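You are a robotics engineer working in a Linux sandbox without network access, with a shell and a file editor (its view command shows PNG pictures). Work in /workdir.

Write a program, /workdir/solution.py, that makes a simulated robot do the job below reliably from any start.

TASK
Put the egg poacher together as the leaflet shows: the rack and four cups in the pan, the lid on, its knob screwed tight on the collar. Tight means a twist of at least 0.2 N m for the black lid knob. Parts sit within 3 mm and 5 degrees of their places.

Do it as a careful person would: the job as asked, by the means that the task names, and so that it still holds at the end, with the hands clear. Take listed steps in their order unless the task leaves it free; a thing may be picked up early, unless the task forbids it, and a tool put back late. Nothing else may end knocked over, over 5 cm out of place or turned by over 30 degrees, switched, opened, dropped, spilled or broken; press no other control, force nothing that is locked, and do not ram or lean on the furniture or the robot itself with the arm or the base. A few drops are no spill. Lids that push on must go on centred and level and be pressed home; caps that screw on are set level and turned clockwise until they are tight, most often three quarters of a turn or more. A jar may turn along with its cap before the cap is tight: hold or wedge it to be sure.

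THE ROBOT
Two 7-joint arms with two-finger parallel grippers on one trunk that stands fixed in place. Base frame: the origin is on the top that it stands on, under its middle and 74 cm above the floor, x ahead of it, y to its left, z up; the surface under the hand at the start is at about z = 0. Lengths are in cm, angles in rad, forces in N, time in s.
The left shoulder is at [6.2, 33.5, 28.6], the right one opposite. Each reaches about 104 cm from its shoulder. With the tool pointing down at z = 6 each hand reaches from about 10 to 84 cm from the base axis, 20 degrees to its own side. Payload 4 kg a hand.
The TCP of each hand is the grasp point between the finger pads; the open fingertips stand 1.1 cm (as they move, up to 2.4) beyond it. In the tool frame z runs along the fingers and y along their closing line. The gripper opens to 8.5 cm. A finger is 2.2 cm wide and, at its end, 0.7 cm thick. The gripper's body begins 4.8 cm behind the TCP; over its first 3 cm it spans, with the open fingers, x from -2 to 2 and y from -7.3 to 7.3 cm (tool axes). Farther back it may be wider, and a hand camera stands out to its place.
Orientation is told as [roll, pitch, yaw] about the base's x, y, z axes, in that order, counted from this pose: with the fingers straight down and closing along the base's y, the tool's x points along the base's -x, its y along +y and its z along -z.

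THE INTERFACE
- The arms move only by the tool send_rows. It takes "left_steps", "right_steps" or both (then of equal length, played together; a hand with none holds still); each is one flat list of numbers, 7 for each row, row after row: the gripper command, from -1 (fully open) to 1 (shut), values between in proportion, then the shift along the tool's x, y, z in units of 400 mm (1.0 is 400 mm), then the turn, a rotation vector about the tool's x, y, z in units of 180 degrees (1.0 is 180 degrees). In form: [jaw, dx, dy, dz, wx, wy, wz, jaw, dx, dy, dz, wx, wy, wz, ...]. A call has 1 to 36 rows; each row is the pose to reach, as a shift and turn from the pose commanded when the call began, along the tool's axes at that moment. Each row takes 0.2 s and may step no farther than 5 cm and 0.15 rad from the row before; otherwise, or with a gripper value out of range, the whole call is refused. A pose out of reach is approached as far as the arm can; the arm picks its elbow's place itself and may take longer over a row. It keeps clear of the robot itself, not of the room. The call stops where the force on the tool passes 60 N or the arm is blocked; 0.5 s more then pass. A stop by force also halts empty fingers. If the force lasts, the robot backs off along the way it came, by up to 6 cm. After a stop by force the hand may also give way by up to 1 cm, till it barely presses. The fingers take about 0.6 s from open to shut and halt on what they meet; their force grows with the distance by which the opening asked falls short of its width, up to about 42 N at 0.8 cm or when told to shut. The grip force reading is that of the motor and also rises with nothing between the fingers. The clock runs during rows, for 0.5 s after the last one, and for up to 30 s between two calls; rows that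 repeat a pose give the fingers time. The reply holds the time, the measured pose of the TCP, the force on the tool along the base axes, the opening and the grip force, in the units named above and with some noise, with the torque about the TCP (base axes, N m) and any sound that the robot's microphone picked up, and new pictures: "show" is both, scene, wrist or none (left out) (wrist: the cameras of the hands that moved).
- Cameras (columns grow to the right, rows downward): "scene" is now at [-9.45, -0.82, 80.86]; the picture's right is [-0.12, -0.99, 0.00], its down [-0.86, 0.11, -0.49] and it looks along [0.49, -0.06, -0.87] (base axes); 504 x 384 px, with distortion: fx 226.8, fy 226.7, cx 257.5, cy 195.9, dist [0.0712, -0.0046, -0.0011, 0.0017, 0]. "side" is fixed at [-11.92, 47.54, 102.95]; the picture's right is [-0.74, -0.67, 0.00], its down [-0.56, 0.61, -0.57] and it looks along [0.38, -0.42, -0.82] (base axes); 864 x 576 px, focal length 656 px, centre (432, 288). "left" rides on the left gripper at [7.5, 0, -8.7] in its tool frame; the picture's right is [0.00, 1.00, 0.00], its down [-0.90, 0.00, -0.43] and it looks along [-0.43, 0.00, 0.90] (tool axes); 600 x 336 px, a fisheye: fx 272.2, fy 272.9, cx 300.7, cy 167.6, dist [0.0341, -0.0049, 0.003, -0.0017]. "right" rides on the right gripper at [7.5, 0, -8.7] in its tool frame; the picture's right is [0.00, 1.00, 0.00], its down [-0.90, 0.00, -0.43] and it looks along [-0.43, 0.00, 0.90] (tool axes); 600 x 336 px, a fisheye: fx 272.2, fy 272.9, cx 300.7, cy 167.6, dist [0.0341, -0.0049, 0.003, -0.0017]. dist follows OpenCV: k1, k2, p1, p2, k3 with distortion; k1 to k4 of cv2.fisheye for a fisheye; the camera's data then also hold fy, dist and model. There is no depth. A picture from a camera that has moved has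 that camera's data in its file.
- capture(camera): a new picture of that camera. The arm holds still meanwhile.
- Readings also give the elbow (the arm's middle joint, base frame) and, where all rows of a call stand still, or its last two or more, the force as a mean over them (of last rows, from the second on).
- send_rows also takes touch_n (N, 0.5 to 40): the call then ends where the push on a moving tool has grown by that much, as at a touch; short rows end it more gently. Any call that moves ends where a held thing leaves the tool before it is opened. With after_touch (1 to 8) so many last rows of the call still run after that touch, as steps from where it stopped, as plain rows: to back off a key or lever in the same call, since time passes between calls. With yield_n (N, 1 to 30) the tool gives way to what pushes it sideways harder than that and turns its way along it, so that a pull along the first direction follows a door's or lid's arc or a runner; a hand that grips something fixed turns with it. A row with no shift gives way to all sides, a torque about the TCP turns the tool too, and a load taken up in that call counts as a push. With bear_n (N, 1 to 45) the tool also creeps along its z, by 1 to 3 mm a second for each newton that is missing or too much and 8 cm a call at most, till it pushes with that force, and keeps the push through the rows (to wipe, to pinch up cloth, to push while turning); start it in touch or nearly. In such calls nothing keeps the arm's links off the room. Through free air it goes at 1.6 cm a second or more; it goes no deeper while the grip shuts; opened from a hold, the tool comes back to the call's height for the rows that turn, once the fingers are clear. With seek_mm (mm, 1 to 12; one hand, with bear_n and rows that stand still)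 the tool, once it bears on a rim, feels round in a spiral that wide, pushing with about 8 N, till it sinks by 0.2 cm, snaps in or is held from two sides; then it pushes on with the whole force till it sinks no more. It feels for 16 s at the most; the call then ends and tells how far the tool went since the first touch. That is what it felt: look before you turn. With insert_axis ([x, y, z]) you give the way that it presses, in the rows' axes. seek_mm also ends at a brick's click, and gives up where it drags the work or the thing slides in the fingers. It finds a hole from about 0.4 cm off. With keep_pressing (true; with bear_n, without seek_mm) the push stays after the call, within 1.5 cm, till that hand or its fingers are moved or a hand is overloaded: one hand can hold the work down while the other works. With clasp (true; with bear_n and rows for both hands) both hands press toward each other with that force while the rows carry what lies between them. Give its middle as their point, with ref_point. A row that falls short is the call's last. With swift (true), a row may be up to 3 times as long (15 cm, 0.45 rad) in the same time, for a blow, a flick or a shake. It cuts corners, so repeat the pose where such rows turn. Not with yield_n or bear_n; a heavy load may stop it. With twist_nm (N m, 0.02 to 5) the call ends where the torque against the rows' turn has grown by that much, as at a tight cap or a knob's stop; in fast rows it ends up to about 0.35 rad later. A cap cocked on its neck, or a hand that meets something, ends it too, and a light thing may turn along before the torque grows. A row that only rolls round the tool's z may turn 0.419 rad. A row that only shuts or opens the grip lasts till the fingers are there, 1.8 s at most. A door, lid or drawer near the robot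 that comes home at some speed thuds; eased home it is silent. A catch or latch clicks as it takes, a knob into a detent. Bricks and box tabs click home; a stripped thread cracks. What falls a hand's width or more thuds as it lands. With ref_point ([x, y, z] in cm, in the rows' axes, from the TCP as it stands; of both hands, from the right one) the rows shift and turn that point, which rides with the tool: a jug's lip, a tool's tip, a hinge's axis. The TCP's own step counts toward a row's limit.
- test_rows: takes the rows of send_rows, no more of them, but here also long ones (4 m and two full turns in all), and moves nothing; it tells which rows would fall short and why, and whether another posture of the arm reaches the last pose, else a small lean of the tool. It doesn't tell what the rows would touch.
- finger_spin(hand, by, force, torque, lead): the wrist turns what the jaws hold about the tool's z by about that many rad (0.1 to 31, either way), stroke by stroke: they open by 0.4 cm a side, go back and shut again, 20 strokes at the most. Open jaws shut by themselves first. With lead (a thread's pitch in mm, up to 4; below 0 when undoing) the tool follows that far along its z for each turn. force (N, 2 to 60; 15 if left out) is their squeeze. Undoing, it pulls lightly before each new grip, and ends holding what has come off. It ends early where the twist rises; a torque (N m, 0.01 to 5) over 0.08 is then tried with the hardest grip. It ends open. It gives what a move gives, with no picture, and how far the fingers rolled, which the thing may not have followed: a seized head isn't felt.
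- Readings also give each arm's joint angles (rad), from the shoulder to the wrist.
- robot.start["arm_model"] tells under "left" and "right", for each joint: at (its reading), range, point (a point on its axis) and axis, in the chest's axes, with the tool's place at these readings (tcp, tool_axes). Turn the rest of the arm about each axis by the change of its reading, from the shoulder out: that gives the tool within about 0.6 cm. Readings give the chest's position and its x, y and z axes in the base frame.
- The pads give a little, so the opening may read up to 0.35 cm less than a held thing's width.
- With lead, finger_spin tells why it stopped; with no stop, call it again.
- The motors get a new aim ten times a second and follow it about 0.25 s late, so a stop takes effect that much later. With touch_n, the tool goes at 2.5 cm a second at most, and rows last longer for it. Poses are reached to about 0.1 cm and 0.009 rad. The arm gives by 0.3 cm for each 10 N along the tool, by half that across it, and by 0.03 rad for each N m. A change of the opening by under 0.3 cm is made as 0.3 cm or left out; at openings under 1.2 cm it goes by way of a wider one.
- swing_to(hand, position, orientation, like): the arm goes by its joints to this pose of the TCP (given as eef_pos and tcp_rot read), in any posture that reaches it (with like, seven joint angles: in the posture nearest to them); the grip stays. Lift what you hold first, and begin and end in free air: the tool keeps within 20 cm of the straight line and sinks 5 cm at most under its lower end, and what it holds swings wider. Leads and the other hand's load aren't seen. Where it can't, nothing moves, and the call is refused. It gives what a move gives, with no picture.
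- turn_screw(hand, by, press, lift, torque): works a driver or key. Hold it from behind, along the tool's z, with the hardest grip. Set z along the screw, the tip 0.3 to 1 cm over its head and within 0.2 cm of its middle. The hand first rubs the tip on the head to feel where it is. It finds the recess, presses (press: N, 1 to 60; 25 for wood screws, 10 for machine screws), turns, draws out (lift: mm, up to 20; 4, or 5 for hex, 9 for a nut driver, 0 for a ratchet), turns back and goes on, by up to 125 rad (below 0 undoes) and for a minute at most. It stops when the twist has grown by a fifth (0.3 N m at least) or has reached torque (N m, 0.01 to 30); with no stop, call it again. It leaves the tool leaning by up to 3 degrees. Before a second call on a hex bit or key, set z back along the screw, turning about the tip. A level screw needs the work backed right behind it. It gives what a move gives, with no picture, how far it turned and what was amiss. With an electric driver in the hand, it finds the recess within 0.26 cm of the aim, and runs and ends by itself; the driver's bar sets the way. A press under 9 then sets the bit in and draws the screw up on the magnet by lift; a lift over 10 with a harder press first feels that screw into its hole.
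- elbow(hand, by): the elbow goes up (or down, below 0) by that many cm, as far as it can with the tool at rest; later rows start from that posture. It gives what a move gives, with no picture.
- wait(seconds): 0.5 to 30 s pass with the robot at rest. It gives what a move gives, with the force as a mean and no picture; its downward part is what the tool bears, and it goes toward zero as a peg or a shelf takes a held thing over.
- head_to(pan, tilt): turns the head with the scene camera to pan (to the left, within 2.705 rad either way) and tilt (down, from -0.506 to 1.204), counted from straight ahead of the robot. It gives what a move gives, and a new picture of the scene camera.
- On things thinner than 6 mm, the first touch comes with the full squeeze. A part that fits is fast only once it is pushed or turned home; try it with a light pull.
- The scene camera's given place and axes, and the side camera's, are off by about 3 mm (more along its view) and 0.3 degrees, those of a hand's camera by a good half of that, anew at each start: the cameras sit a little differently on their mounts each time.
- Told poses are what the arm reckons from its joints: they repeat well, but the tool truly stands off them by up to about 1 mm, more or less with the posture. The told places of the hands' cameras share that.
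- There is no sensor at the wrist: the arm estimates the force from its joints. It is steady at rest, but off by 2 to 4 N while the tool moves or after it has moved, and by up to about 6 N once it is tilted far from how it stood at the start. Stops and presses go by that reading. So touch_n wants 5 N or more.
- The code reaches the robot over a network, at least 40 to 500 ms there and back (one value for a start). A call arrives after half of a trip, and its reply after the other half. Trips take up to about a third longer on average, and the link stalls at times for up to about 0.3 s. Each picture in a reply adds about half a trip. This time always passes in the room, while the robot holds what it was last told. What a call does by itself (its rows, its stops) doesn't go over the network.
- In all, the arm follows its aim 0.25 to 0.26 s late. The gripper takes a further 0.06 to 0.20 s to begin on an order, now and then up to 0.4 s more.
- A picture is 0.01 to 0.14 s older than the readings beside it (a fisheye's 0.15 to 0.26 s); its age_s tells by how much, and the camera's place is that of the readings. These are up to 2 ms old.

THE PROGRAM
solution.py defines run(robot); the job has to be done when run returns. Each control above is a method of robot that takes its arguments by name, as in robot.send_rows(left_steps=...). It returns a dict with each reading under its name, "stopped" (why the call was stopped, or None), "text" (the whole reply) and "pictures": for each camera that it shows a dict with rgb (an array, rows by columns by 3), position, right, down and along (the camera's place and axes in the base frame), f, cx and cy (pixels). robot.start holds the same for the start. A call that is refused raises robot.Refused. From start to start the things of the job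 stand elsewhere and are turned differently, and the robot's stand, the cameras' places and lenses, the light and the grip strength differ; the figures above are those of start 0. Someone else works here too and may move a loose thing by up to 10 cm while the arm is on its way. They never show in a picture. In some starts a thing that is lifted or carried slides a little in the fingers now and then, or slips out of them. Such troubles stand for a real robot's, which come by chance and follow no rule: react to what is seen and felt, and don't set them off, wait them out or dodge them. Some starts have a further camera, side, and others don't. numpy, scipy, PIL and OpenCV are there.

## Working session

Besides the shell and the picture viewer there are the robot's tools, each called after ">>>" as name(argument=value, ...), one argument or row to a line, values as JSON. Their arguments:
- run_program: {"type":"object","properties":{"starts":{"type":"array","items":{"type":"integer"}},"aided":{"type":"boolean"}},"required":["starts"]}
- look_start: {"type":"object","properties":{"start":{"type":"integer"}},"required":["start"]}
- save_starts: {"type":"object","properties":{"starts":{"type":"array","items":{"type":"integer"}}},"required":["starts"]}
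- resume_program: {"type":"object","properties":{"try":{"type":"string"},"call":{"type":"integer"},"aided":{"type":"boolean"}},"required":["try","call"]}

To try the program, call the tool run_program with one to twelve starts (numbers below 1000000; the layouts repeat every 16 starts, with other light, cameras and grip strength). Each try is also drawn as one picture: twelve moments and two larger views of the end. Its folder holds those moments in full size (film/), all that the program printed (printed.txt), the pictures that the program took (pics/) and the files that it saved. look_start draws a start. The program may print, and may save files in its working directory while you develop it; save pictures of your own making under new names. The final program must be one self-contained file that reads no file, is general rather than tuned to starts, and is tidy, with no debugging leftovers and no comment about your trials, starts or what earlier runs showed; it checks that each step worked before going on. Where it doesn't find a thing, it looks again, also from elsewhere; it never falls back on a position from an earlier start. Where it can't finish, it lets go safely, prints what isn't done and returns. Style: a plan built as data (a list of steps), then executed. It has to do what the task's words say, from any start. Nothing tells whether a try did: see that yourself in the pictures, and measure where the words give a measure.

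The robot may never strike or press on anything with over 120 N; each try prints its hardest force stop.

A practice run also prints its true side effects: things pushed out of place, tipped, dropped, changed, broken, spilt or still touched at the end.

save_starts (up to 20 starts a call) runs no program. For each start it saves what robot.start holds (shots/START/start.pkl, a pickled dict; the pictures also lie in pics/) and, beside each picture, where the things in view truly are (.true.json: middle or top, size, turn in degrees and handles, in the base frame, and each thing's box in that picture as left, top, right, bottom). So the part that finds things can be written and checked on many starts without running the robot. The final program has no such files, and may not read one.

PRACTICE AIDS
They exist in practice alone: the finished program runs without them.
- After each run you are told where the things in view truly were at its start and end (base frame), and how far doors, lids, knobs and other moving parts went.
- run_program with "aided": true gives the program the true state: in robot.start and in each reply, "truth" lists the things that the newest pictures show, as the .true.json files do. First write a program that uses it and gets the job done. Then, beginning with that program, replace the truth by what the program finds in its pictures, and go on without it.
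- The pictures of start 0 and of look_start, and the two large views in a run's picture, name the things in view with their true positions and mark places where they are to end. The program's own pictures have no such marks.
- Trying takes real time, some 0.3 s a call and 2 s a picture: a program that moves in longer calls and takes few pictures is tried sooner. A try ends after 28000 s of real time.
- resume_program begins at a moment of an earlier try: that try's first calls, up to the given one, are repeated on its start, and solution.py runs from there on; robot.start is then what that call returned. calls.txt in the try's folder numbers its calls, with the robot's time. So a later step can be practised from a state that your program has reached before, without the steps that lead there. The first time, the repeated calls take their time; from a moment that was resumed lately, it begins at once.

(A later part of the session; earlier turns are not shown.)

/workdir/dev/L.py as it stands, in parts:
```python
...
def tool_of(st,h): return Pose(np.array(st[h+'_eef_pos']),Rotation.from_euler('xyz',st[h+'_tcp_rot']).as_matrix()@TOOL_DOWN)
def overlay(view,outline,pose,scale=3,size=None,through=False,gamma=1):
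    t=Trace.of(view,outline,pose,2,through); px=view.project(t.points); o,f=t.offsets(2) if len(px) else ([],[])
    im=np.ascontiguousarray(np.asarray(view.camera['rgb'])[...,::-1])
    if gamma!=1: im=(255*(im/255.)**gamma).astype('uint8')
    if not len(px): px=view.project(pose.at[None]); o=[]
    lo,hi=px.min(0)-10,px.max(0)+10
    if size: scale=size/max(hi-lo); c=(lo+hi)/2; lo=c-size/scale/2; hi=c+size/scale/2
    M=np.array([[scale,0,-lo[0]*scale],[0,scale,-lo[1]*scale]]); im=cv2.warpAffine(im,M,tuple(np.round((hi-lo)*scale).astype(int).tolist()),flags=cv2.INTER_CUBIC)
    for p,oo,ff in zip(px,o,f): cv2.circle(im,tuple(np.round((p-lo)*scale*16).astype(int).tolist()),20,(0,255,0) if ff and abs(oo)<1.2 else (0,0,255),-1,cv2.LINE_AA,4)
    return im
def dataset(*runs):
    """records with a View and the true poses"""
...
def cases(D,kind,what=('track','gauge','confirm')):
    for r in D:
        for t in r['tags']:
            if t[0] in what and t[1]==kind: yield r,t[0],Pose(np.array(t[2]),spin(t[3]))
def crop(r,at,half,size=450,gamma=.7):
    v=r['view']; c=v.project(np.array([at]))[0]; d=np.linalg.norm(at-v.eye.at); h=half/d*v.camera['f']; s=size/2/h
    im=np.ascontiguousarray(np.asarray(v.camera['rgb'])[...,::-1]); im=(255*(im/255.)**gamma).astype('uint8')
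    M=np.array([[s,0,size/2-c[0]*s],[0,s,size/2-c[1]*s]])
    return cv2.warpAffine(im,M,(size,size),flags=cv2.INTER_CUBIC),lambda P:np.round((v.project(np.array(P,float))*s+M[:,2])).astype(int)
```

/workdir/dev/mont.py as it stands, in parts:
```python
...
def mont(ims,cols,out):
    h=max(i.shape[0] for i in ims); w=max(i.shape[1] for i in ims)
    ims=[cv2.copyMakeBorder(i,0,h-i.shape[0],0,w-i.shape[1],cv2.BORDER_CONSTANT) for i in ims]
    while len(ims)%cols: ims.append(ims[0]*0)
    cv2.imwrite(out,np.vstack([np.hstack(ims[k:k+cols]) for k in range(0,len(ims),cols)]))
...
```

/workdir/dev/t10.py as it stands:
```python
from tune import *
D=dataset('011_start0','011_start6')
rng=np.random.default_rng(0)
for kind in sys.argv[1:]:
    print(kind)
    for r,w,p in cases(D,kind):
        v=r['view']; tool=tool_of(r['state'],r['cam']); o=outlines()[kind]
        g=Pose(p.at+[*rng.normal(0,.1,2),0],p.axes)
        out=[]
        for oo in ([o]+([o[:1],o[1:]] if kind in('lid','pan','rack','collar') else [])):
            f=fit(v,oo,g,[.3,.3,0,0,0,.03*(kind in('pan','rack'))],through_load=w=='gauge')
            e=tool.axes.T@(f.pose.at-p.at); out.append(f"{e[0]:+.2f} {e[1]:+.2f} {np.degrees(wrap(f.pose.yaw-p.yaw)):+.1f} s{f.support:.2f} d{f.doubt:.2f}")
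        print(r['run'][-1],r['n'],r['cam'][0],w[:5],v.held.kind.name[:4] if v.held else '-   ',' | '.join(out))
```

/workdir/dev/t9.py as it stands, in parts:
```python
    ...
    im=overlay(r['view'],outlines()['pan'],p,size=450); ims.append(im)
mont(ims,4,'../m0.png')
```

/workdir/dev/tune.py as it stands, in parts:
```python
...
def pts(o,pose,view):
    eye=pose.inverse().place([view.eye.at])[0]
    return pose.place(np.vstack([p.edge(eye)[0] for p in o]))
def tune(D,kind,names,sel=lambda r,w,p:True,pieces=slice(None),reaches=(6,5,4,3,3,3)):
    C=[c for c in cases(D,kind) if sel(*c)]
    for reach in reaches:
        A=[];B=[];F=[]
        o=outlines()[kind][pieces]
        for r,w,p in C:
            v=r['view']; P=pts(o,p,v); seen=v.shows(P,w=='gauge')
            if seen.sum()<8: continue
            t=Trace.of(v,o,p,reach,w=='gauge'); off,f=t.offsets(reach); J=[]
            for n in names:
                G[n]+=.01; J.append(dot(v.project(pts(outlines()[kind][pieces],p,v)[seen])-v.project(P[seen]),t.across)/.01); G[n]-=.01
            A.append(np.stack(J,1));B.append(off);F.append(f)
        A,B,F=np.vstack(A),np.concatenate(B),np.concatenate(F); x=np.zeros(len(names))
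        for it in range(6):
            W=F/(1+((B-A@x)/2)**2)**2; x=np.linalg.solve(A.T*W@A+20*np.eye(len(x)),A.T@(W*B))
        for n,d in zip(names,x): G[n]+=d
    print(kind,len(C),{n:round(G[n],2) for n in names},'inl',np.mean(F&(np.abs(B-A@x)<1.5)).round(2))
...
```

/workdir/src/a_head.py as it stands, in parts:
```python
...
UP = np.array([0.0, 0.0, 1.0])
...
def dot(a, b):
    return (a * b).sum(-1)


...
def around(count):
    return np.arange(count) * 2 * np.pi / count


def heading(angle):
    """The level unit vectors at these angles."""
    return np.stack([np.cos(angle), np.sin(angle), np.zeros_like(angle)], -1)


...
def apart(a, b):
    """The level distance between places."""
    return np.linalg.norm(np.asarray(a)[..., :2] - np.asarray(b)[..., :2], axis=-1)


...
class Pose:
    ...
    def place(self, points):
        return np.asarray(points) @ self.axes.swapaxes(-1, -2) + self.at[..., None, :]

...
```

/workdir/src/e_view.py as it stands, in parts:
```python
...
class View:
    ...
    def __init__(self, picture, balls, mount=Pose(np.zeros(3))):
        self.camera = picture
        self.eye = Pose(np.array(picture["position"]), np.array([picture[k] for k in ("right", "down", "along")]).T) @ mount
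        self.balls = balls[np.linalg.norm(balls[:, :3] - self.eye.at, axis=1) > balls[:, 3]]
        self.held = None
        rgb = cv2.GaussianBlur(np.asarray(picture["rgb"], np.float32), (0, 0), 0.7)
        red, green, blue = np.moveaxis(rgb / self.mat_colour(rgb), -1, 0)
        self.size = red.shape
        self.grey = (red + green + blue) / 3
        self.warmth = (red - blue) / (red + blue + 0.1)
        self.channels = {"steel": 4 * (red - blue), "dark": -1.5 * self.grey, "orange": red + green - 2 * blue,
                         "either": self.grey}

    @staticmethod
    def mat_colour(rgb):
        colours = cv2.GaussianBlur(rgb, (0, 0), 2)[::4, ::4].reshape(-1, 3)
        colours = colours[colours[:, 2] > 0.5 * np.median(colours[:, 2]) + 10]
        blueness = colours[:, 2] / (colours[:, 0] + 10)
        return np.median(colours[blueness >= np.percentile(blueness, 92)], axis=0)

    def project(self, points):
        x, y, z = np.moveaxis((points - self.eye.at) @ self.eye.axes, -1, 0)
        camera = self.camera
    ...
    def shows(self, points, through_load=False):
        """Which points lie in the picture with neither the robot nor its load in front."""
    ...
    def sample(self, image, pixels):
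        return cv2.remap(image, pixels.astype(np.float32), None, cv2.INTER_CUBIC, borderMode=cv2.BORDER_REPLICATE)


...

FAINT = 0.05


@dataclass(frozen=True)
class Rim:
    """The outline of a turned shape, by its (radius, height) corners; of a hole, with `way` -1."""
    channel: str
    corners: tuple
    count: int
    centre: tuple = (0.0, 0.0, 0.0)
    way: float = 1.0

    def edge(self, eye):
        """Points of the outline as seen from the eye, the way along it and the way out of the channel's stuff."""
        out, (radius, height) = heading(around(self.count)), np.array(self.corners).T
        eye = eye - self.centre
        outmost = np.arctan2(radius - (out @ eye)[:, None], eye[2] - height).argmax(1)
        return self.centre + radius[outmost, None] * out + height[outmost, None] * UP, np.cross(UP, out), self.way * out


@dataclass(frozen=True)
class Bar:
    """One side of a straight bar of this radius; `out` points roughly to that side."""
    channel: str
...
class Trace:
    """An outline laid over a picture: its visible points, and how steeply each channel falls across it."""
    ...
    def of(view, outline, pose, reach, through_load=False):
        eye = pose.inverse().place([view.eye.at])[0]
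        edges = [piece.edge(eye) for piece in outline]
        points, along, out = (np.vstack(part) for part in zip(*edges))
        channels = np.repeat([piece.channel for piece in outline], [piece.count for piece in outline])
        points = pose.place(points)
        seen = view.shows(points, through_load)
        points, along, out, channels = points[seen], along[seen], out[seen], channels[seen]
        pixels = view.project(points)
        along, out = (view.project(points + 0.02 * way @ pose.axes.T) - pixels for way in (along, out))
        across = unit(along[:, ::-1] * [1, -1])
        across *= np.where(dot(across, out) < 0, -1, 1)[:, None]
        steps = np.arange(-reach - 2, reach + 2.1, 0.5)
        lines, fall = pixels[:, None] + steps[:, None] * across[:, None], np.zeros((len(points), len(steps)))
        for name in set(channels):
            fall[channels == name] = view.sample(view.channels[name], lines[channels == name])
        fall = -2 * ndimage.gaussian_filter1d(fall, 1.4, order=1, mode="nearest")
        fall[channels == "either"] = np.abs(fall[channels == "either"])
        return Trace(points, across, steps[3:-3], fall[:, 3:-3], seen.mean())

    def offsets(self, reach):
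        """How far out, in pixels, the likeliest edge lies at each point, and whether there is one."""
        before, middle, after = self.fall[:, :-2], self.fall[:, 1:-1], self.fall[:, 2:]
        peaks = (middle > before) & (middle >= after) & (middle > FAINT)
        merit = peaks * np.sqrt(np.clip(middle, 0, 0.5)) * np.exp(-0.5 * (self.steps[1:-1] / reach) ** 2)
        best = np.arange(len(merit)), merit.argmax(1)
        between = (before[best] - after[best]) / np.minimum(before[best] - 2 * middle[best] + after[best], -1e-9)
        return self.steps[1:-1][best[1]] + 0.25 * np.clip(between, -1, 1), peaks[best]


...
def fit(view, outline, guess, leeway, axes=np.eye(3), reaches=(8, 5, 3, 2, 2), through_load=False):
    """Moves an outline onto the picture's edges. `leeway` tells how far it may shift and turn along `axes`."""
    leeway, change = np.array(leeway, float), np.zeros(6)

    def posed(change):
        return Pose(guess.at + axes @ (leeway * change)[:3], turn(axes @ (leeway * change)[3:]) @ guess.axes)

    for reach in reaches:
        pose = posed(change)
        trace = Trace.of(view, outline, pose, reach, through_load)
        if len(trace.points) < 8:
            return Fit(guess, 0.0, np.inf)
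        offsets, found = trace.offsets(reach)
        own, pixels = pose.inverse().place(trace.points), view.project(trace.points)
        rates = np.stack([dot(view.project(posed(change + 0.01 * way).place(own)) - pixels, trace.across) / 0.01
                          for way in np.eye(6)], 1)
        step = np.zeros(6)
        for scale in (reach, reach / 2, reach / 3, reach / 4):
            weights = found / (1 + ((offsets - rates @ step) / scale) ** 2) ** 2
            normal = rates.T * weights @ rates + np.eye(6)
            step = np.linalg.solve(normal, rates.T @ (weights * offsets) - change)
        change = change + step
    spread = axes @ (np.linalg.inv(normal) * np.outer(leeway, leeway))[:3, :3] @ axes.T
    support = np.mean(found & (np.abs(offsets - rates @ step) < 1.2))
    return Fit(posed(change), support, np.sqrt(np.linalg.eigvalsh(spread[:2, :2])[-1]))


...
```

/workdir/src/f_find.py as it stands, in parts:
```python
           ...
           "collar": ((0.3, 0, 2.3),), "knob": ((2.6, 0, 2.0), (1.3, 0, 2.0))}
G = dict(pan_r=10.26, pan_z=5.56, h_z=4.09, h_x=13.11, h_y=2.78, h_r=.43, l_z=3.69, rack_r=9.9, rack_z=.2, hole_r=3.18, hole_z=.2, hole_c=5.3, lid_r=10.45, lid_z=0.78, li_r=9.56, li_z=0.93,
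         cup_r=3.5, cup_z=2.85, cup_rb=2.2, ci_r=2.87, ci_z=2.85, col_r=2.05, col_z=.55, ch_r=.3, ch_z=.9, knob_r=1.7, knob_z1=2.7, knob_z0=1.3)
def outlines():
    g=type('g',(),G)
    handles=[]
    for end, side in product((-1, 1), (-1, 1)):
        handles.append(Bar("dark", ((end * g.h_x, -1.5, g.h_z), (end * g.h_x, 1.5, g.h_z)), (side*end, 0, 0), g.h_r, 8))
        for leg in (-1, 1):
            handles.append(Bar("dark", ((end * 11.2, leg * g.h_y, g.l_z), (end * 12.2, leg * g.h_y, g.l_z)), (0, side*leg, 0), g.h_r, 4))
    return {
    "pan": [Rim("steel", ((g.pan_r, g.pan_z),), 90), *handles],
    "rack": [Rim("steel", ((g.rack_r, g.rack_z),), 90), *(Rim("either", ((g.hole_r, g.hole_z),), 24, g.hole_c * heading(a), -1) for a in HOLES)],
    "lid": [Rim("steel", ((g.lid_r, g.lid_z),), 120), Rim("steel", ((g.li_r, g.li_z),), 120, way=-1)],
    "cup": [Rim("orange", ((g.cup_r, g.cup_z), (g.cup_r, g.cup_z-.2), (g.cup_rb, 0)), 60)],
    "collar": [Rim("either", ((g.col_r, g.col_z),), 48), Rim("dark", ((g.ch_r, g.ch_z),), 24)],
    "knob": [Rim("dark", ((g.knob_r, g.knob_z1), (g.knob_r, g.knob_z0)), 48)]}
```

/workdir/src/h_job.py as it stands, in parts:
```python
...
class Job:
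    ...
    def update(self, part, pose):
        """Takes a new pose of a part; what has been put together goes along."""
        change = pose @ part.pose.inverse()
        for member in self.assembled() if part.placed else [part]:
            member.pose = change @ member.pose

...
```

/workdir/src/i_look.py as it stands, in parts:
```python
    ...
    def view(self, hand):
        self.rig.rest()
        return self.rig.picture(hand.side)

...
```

View /workdir/m0.png

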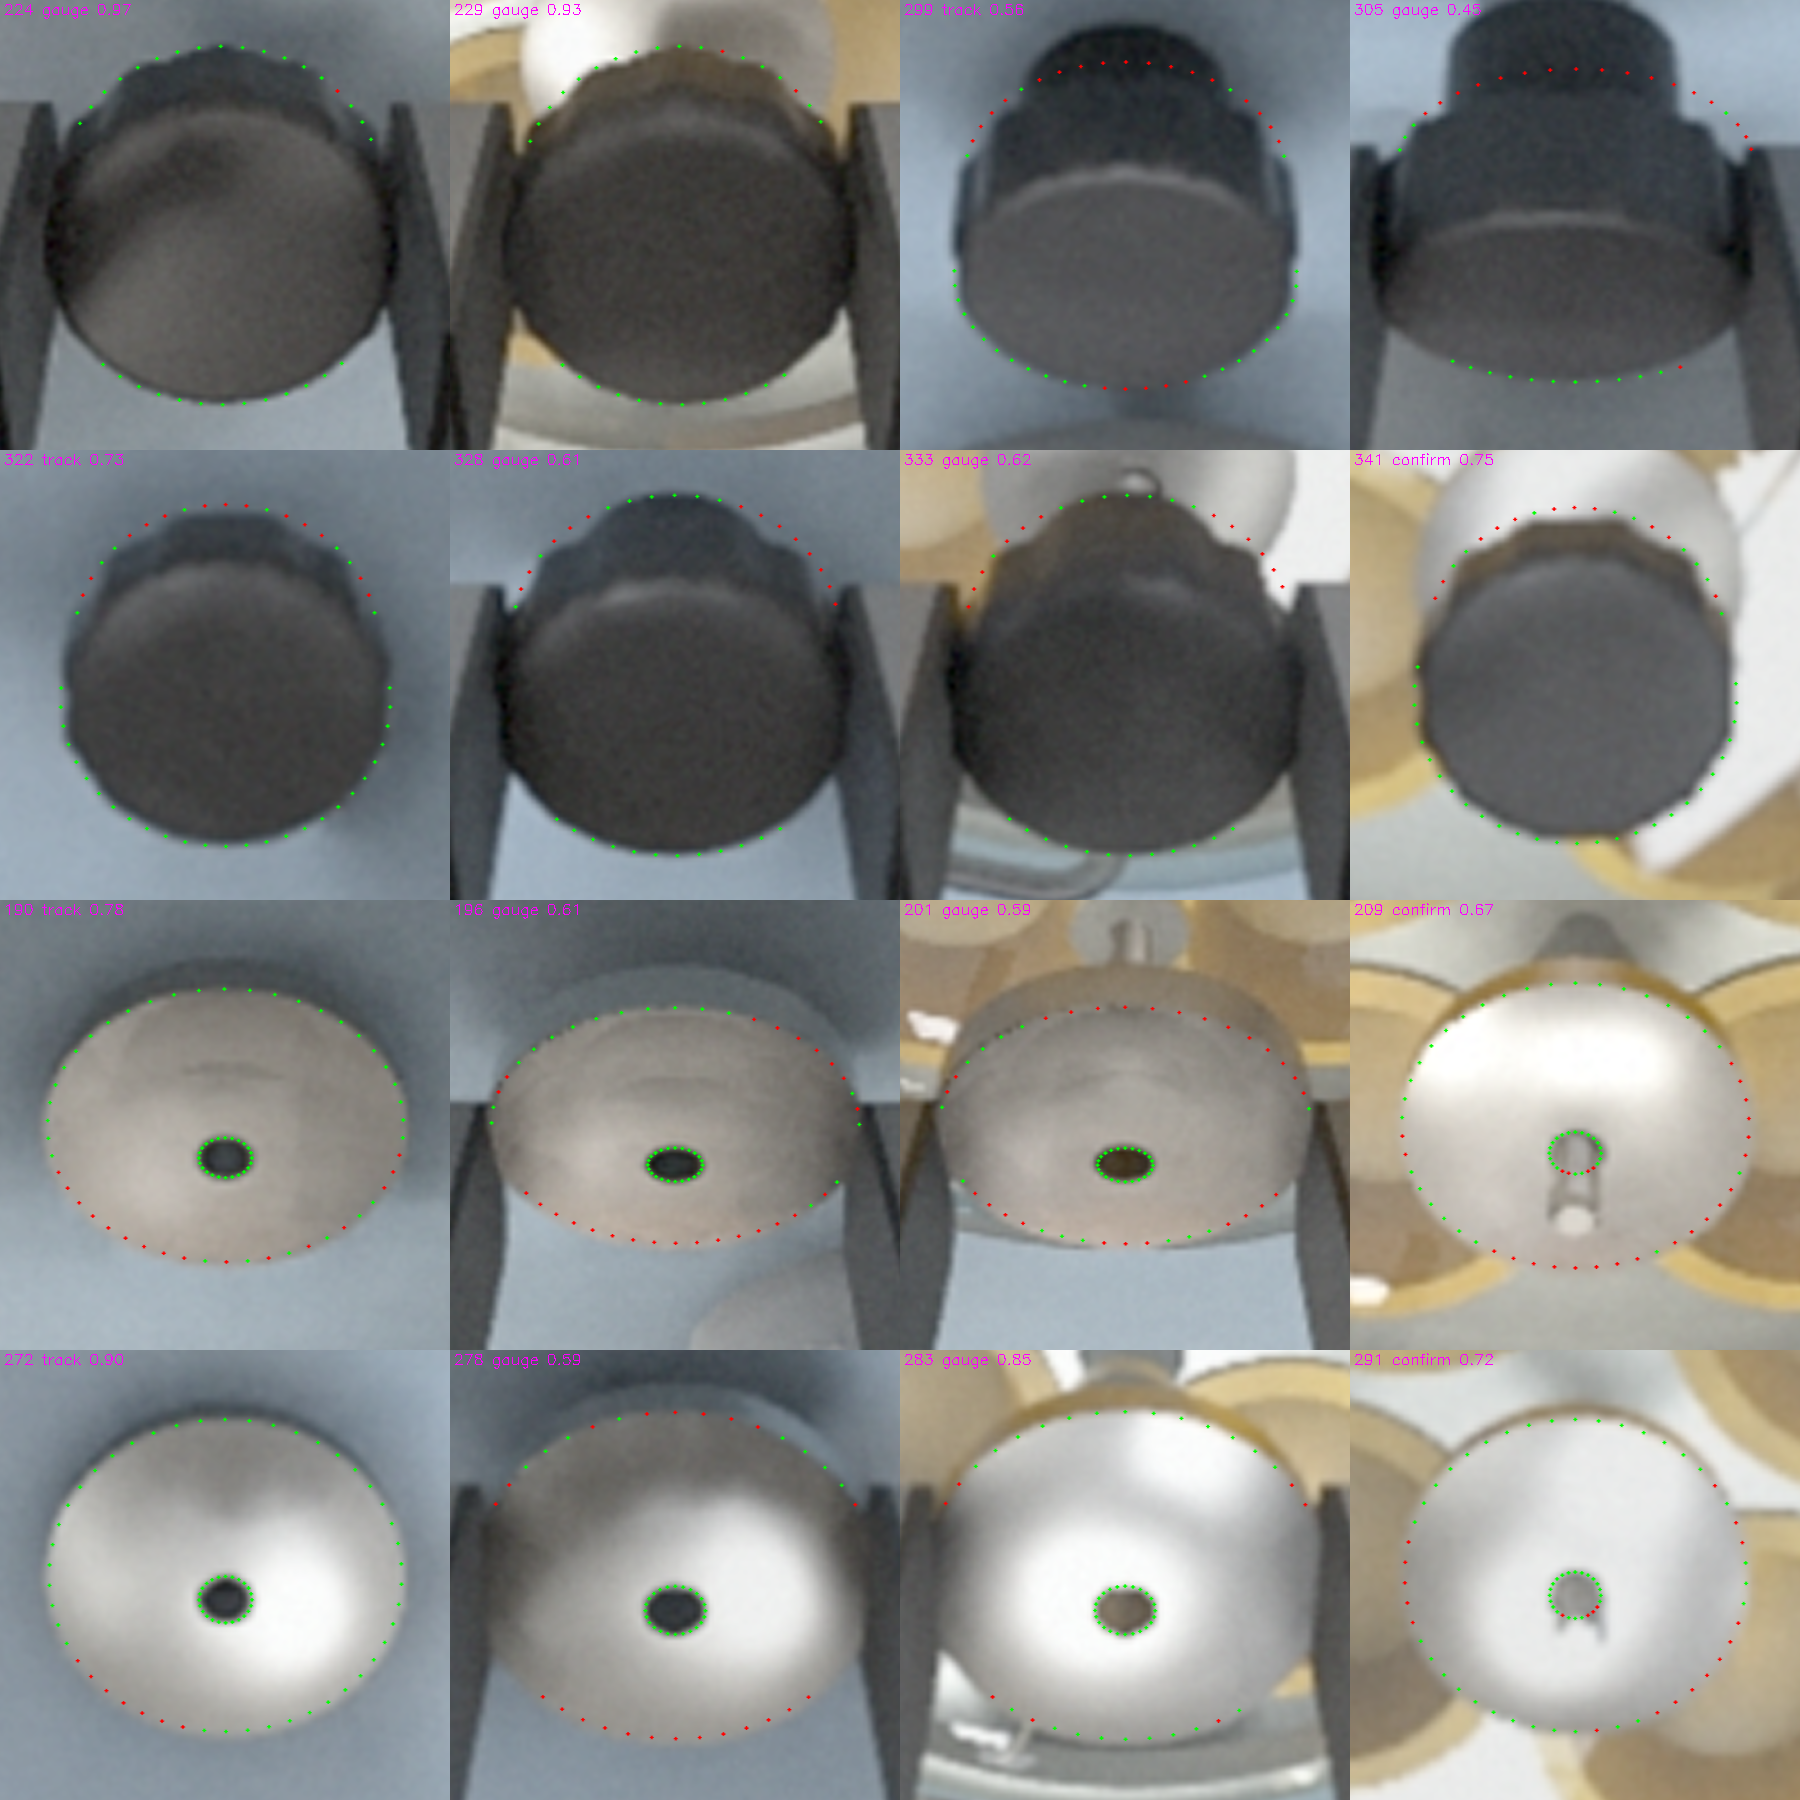

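```bash
cd /workdir && git mv 2>/dev/null; mv src/e_view.py src/d_view.py && mv src/d_parts.py src/e_parts.py && python3 - <<'E'
s=open('src/d_view.py').read()
old=s[s.index("        self.size = red.shape"):s.index("    @staticmethod\n    def mat_colour")]
new='''        self.size = red.shape
        grey, warmth = (red + green + blue) / 3, (red - blue) / (red + blue + 0.1)
        self.channels = np.dstack([4 * (red - blue), -1.5 * grey, red + green - 2 * blue])
        self.tones = np.dstack([warmth, grey])

'''
s=s.replace(old,new)
s=s.replace('''FAINT = 0.05
''','''FAINT = 0.05
STEEL, DARK, ORANGE, EITHER = range(4)
''')
s=s.replace("channel: str","channel: int").replace('Bar("dark"','Bar(DARK')
old=s[s.index("        lines, fall = pixels"):s.index("    def offsets")]
new='''        lines = view.sample(view.channels, pixels[:, None] + steps[:, None] * across[:, None])
        falls = -2 * ndimage.gaussian_filter1d(lines, 1.4, axis=1, order=1, mode="nearest")
        falls = np.dstack([falls, np.hypot(falls[..., STEEL], falls[..., DARK]) / 1.5])
        return Trace(points, across, steps[3:-3], falls[np.arange(len(points)), 3:-3, channels], seen.mean())

'''
s=s.replace(old,new)
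s=s.replace('''        seen = view.shows(points, through_load)
        points, along''','''        seen = view.shows(points, through_load)
        if seen.sum() < 8:
            return None
        points, along''')
s=s.replace("        if len(trace.points) < 8:","        if trace is None:")
open('src/d_view.py','w').write(s)
s=open('src/f_find.py').read()
for k in('steel','dark','orange','either'): s=s.replace(f'"{k}"',k.upper())
s=s.replace("knob_r=1.7, knob_z1=2.7, knob_z0=1.3","knob_r=1.7, knob_z1=2.65, knob_r0=1.6, knob_z0=1.45, neck=1.1").replace("(g.knob_r, g.knob_z0))","(g.knob_r0, g.knob_z0), (g.neck, 0))")
open('src/f_find.py','w').write(s)
s=open('dev/L.py').read()
s=s.replace("t=Trace.of(view,outline,pose,2,through); px=view.project(t.points); o,f=t.offsets(2) if len(px) else ([],[])","t=Trace.of(view,outline,pose,2,through); px=view.project(t.points) if t else []; o,f=t.offsets(2) if t else ([],[])")
open('dev/L.py','w').write(s)
E
cd dev && cat > t12.py <<'E'
from tune import *
D=dataset('011_start0','011_start6')
tune(D,'collar',['col_r','col_z'],pieces=slice(0,1))
tune(D,'knob',['knob_r','knob_z1','knob_r0','knob_z0','neck'])
tune(D,'rack',['hole_r','hole_z','hole_c'],pieces=slice(1,None))
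E
python3 t12.py; python3 t10.py collar knob rack
```

```text
collar 10 {'col_r': np.float64(2.09), 'col_z': np.float64(0.6)} inl 0.74
knob 13 {'knob_r': np.float64(1.68), 'knob_z1': np.float64(2.71), 'knob_r0': np.float64(1.77), 'knob_z0': np.float64(1.81), 'neck': np.float64(1.14)} inl 0.59
rack 12 {'hole_r': np.float64(3.18), 'hole_z': np.float64(0.22), 'hole_c': np.float64(5.33)} inl 0.76
collar
0 184 l track -    +0.14 -0.09 +0.0 s1.00 d0.02 | +0.15 -0.09 +0.0 s1.00 d0.03 | +0.14 -0.09 +0.0 s1.00 d0.03
0 190 l track -    +0.13 -0.08 +0.0 s0.97 d0.02 | +0.13 -0.05 +0.0 s0.79 d0.03 | +0.12 -0.08 +0.0 s1.00 d0.02
0 196 l gauge coll +0.02 -0.04 +0.0 s0.80 d0.02 | +0.02 -0.01 +0.0 s0.60 d0.02 | +0.02 -0.05 +0.0 s1.00 d0.02
0 201 l gauge coll -0.07 -0.05 +0.0 s0.70 d0.02 | -0.08 -0.01 +0.0 s0.54 d0.03 | -0.06 -0.07 +0.0 s1.00 d0.02
0 209 l confi -    +0.07 -0.07 +0.0 s0.78 d0.02 | +0.06 -0.08 +0.0 s0.79 d0.03 | +0.11 -0.08 +0.0 s0.75 d0.03
6 266 l track -    -0.09 +0.09 +0.0 s1.00 d0.02 | -0.08 +0.08 +0.0 s1.00 d0.03 | -0.09 +0.09 +0.0 s1.00 d0.03
6 272 l track -    -0.05 +0.08 +0.0 s0.96 d0.01 | -0.04 +0.08 +0.0 s0.85 d0.02 | -0.05 +0.08 +0.0 s1.00 d0.02
6 278 l gauge coll -0.04 +0.11 +0.0 s0.74 d0.01 | -0.02 +0.10 +0.0 s0.52 d0.03 | -0.04 +0.12 +0.0 s1.00 d0.02
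6 283 l gauge coll +0.02 +0.03 +0.0 s0.89 d0.01 | +0.03 +0.05 +0.0 s0.76 d0.02 | +0.00 +0.03 +0.0 s1.00 d0.02
6 291 l confi -    -0.04 +0.04 +0.0 s0.93 d0.02 | -0.05 +0.00 +0.0 s0.96 d0.02 | -0.02 +0.05 +0.0 s0.88 d0.03
knob
0 212 l track -    +0.03 -0.13 +0.0 s1.00 d0.02
0 218 l track -    -0.08 -0.12 +0.0 s0.67 d0.02
0 224 l gauge knob -0.08 -0.22 +0.0 s0.48 d0.04
0 229 l gauge knob +0.05 -0.01 +0.0 s0.48 d0.03
0 237 l confi -    -0.03 -0.10 +0.0 s0.73 d0.03
6 294 l track -    -0.03 -0.10 +0.0 s0.98 d0.03
6 299 l track -    -0.01 -0.10 +0.0 s0.77 d0.02
6 305 l gauge knob +0.07 -0.12 +0.0 s0.91 d0.03
6 317 l track -    +0.15 -0.12 +0.0 s0.96 d0.02
6 322 l track -    +0.19 -0.08 +0.0 s0.94 d0.02
6 328 l gauge knob +0.11 -0.15 +0.0 s0.90 d0.03
6 333 l gauge knob +0.27 -0.05 +0.0 s0.76 d0.03
6 341 l confi -    +0.19 -0.08 +0.0 s0.92 d0.02
rack
0 15 l track -    +0.05 -0.08 +0.0 s1.00 d0.01 | +0.05 -0.08 +0.0 s1.00 d0.02 | +0.06 -0.08 +0.0 s1.00 d0.02
0 20 l track -    +0.04 -0.04 +0.1 s1.00 d0.01 | +0.03 -0.04 -0.0 s1.00 d0.01 | +0.05 -0.05 +0.1 s1.00 d0.01
0 26 l gauge rack +0.04 -0.02 +0.1 s0.96 d0.01 | +0.04 -0.02 +0.0 s0.96 d0.01 | +0.04 -0.03 +0.0 s0.95 d0.01
0 32 l gauge rack +0.04 -0.01 +0.3 s0.71 d0.01 | +0.05 -0.02 +0.0 s0.72 d0.02 | +0.04 -0.01 +0.4 s0.65 d0.02
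0 40 l confi -    -0.03 -0.12 +0.0 s0.92 d0.01 | -0.03 -0.12 -0.0 s1.00 d0.02 | -0.03 -0.11 +0.1 s0.88 d0.02
6 13 l track -    -0.19 -0.13 -0.1 s1.00 d0.02 | -0.20 -0.14 +0.0 s1.00 d0.02 | -0.18 -0.13 -0.1 s1.00 d0.02
6 18 l track -    -0.12 -0.02 -0.2 s0.99 d0.01 | -0.10 -0.07 -0.0 s0.91 d0.03 | -0.12 -0.02 -0.2 s1.00 d0.01
6 27 l track -    +0.01 -0.17 -0.2 s1.00 d0.02 | -0.00 -0.18 +0.0 s1.00 d0.03 | +0.02 -0.17 -0.2 s1.00 d0.02
6 33 l track -    -0.03 -0.13 -0.2 s0.99 d0.01 | -0.08 -0.12 +0.0 s0.99 d0.02 | -0.02 -0.13 -0.2 s1.00 d0.01
6 39 l gauge rack -0.00 -0.17 -0.2 s0.95 d0.01 | -0.06 -0.17 -0.0 s0.91 d0.02 | +0.01 -0.17 -0.3 s0.95 d0.01
6 45 l gauge rack -0.13 -0.11 +0.1 s0.87 d0.01 | -0.18 -0.11 -0.0 s0.96 d0.02 | -0.11 -0.10 -0.1 s0.82 d0.02
6 53 l confi -    -0.13 -0.09 -0.2 s0.86 d0.02 | -0.12 -0.07 +0.0 s0.97 d0.02 | -0.13 -0.10 -0.2 s0.77 d0.02
```

```bash
cd /workdir/dev && cat > t11.py <<'E'
from tune import *
D=dataset('011_start0','011_start6')
ims=[]
G.update(knob_r=1.7,knob_z1=2.7,knob_r0=1.7,knob_z0=1.6,neck=1.1)
for r,w,p in cases(D,'knob'):
    if r['n'] in (218,224,229,299,305,322,328,333):
        im,pr=crop(r,p.at+[0,0,1.5],2.6,450,.45); tool=tool_of(r['state'],r['cam'])
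        cv2.putText(im,f"{r['n']} {w} lean {np.pi-tool.tilt:.2f} tilt {[t['tilt'] for k,t in r['true'] if k=='knob']}",(3,14),0,.5,(255,0,255),1); ims.append(im)
for r in D:
    if r['n'] in (32,40,201,209) and r['run'][-1]=='0':
        t=[t for k,t in r['true'] if k=='knob'][0]; ims.append(crop(r,np.array(t['centre']),2.6,450,.45)[0])
mont(ims,4,'../m0.png')
E
python3 t11.py
```

```text
(no output)
```

View /workdir/m0.png

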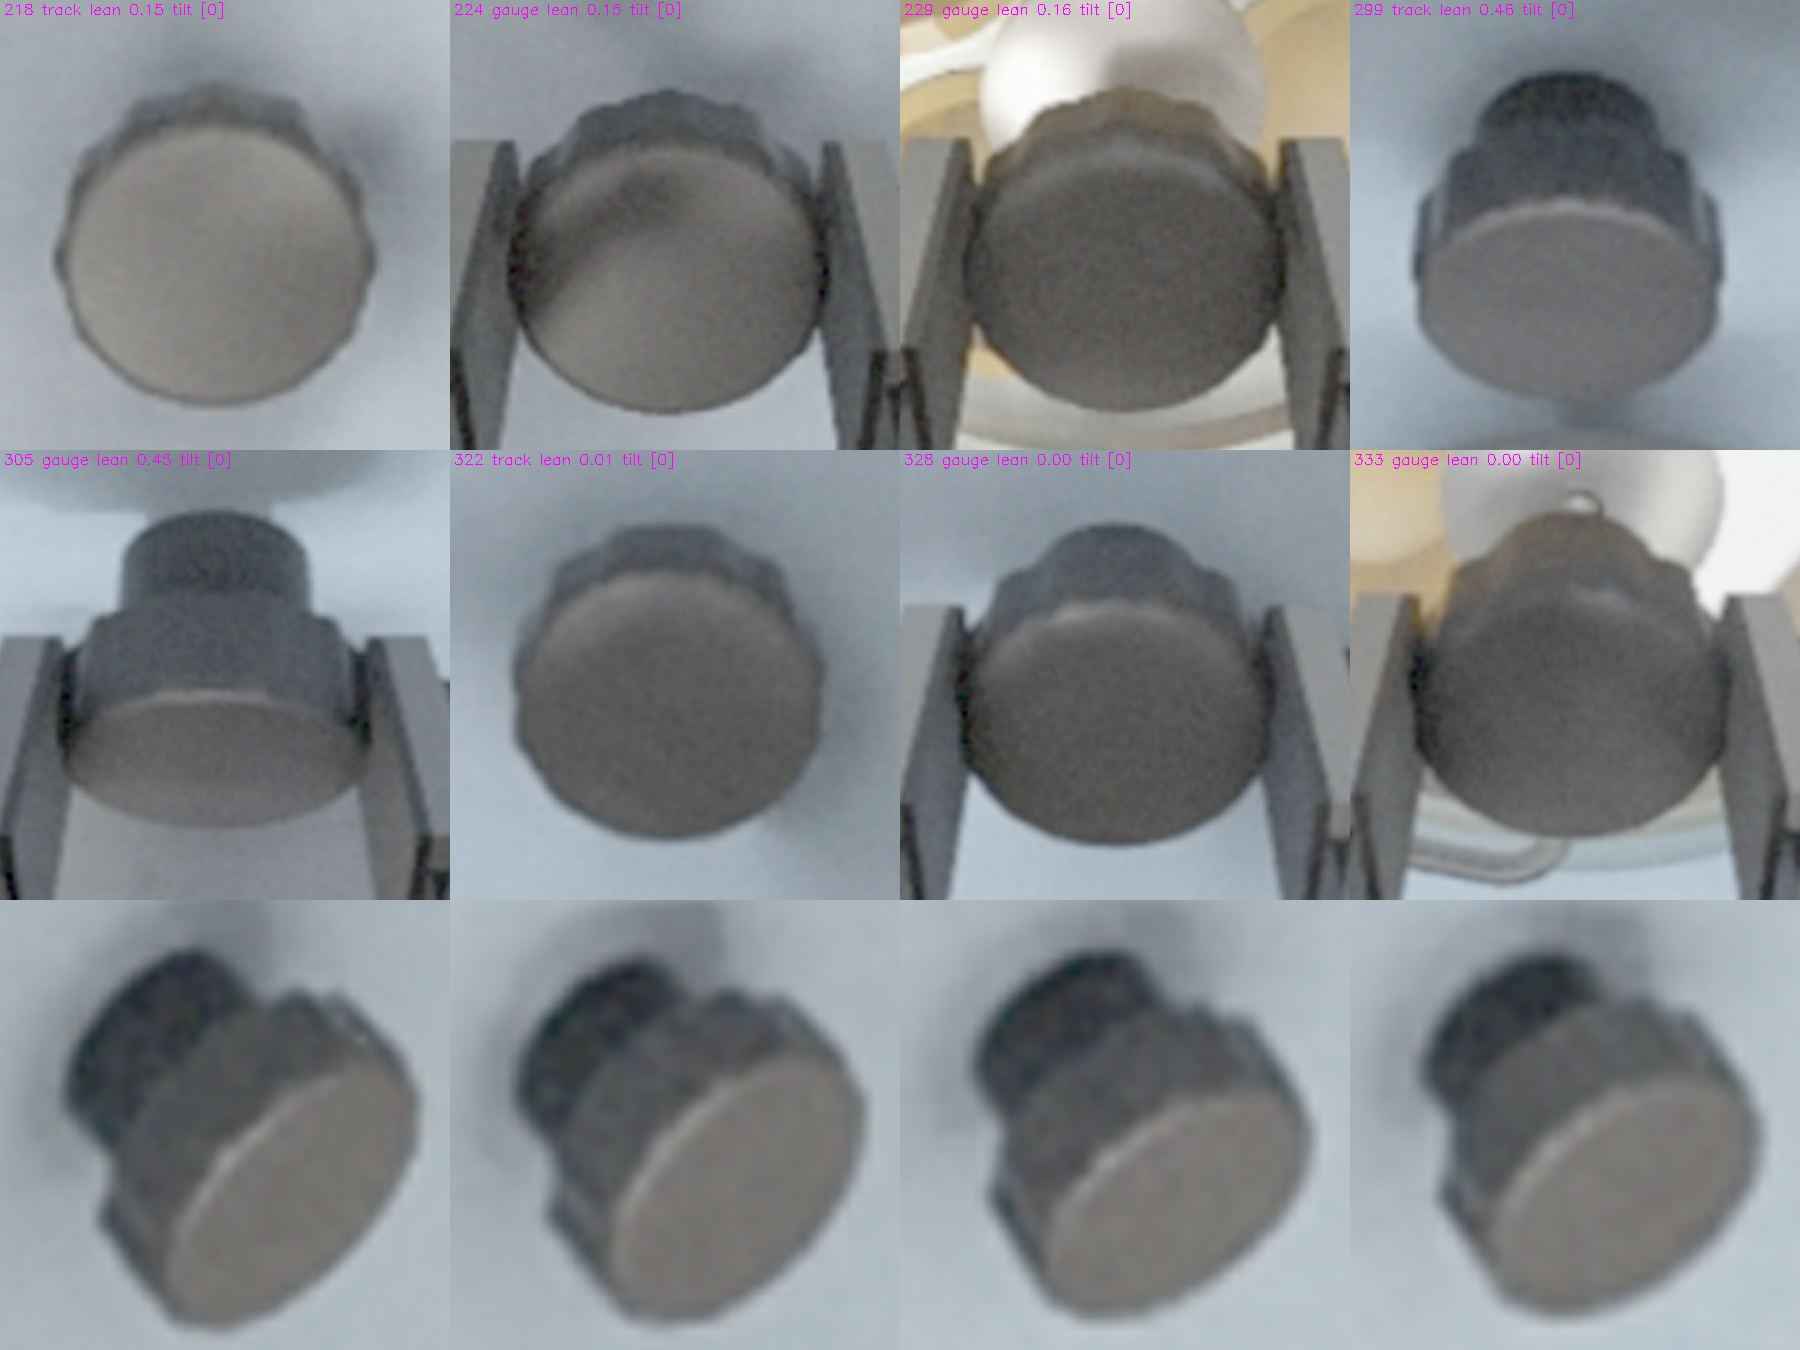

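```bash
cd /workdir && python3 - <<'E'
s=open('src/d_view.py').read()
old=s[s.index("@dataclass(frozen=True)\nclass Rim:"):s.index("@dataclass(frozen=True)\nclass Bar:")]
new='''@dataclass(frozen=True)
class Rim:
    """The outline of a turned shape, by the (radius, height) of its corners; of a hole, with `way` -1."""
    channel: int
    corners: tuple
    count: int
    centre: tuple = (0.0, 0.0, 0.0)
    way: float = 1.0

    def edge(self, eye):
        """Points of the outline as seen from the eye, the way along it and the way out of the channel's stuff."""
        out, eye = heading(around(self.count)), eye - self.centre
        points = np.vstack([radius * out + height * UP for radius, height in self.corners])
        out, outmost = np.tile(out, (len(self.corners), 1)), np.ones(len(points), bool)
        for radius, height in self.corners:
            outmost &= apart(eye + (points - eye) * (eye[2] - height) / (eye - points)[:, 2:], [0, 0]) > radius - 1e-3
        return self.centre + points[outmost], np.cross(UP, out[outmost]), self.way * out[outmost]


'''
s=s.replace(old,new)
s=s.replace("[piece.count for piece in outline])","[len(edge[0]) for edge in edges])")
open('src/d_view.py','w').write(s)
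s=open('src/f_find.py').read()
s=s.replace("knob_r=1.7, knob_z1=2.65, knob_r0=1.6, knob_z0=1.45, neck=1.1","knob_r=1.68, knob_z1=2.7, knob_r0=1.7, knob_z0=1.35, neck=1.1").replace("cup_r=3.5, cup_z=2.85, cup_rb=2.2","cup_r=3.48, cup_z=2.88, cup_rb=2.12").replace("col_r=2.05, col_z=.55","col_r=2.07, col_z=.58").replace("hole_c=5.3","hole_c=5.32")
open('src/f_find.py','w').write(s)
s=open('dev/tune.py').read()
s=s.replace('''                G[n]+=.01; J.append(dot(v.project(pts(outlines()[kind][pieces],p,v)[seen])-v.project(P[seen]),t.across)/.01); G[n]-=.01
            A.append''','''                G[n]+=1e-5; Q=pts(outlines()[kind][pieces],p,v); G[n]-=1e-5
                J.append(dot(v.project(Q[seen])-v.project(P[seen]),t.across)/1e-5 if len(Q)==len(P) else 0*off)
            A.append''')
open('dev/tune.py','w').write(s)
E
cd dev && cat > t12.py <<'E'
from tune import *
D=dataset('011_start0','011_start6')
tune(D,'knob',['knob_r','knob_z1','knob_r0','knob_z0','neck'])
tune(D,'cup',['cup_r','cup_z','cup_rb'])
E
python3 t12.py; python3 t10.py knob
```

```text
knob 13 {'knob_r': np.float64(1.68), 'knob_z1': np.float64(2.71), 'knob_r0': np.float64(1.73), 'knob_z0': np.float64(1.63), 'neck': np.float64(1.14)} inl 0.56
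cup 46 {'cup_r': np.float64(3.48), 'cup_z': np.float64(2.88), 'cup_rb': np.float64(2.16)} inl 0.8
knob
0 212 l track -    +0.03 -0.13 +0.0 s0.94 d0.03
0 218 l track -    -0.07 -0.12 +0.0 s0.89 d0.02
0 224 l gauge knob -0.13 -0.08 +0.0 s0.88 d0.02
0 229 l gauge knob -0.09 -0.01 +0.0 s0.93 d0.03
0 237 l confi -    -0.04 -0.09 +0.0 s0.96 d0.02
6 294 l track -    -0.05 -0.10 +0.0 s0.89 d0.03
6 299 l track -    -0.03 -0.09 +0.0 s0.68 d0.03
6 305 l gauge knob +0.06 -0.09 +0.0 s0.56 d0.03
6 317 l track -    +0.11 -0.12 +0.0 s0.94 d0.02
6 322 l track -    +0.15 -0.08 +0.0 s0.82 d0.02
6 328 l gauge knob +0.11 -0.13 +0.0 s0.64 d0.04
6 333 l gauge knob +0.25 -0.08 +0.0 s0.67 d0.04
6 341 l confi -    +0.15 -0.08 +0.0 s0.79 d0.02
```

```bash
cd /workdir/dev && cat > t11.py <<'E'
from tune import *
D=dataset('011_start0','011_start6')
ims=[]
for r,w,p in cases(D,'knob'):
    if r['n'] in (218,224,229,237,299,305,322,328,333,341,317,294):
        o=outlines()['knob']; f=fit(r['view'],o,p,[.3,.3,0,0,0,0],through_load=w=='gauge'); p=f.pose
        im,pr=crop(r,p.at+[0,0,1.5],2.6,450,.45); tool=tool_of(r['state'],r['cam'])
        for (rad,z),c in zip(o[0].corners,((0,0,255),(0,255,0),(255,0,0))):
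            for q in pr(p.place(rad*heading(around(40))+z*UP)): cv2.circle(im,tuple(q.tolist()),1,c,-1)
        e=r['view'].eye.at-p.at-2*UP
        cv2.putText(im,f"{r['n']} {w} ang {np.degrees(np.arctan2(apart(e,[0,0]),e[2])):.0f}",(3,14),0,.5,(255,0,255),1); ims.append(im)
mont(ims,4,'../m0.png')
E
python3 t11.py
```

```text
(no output)
```

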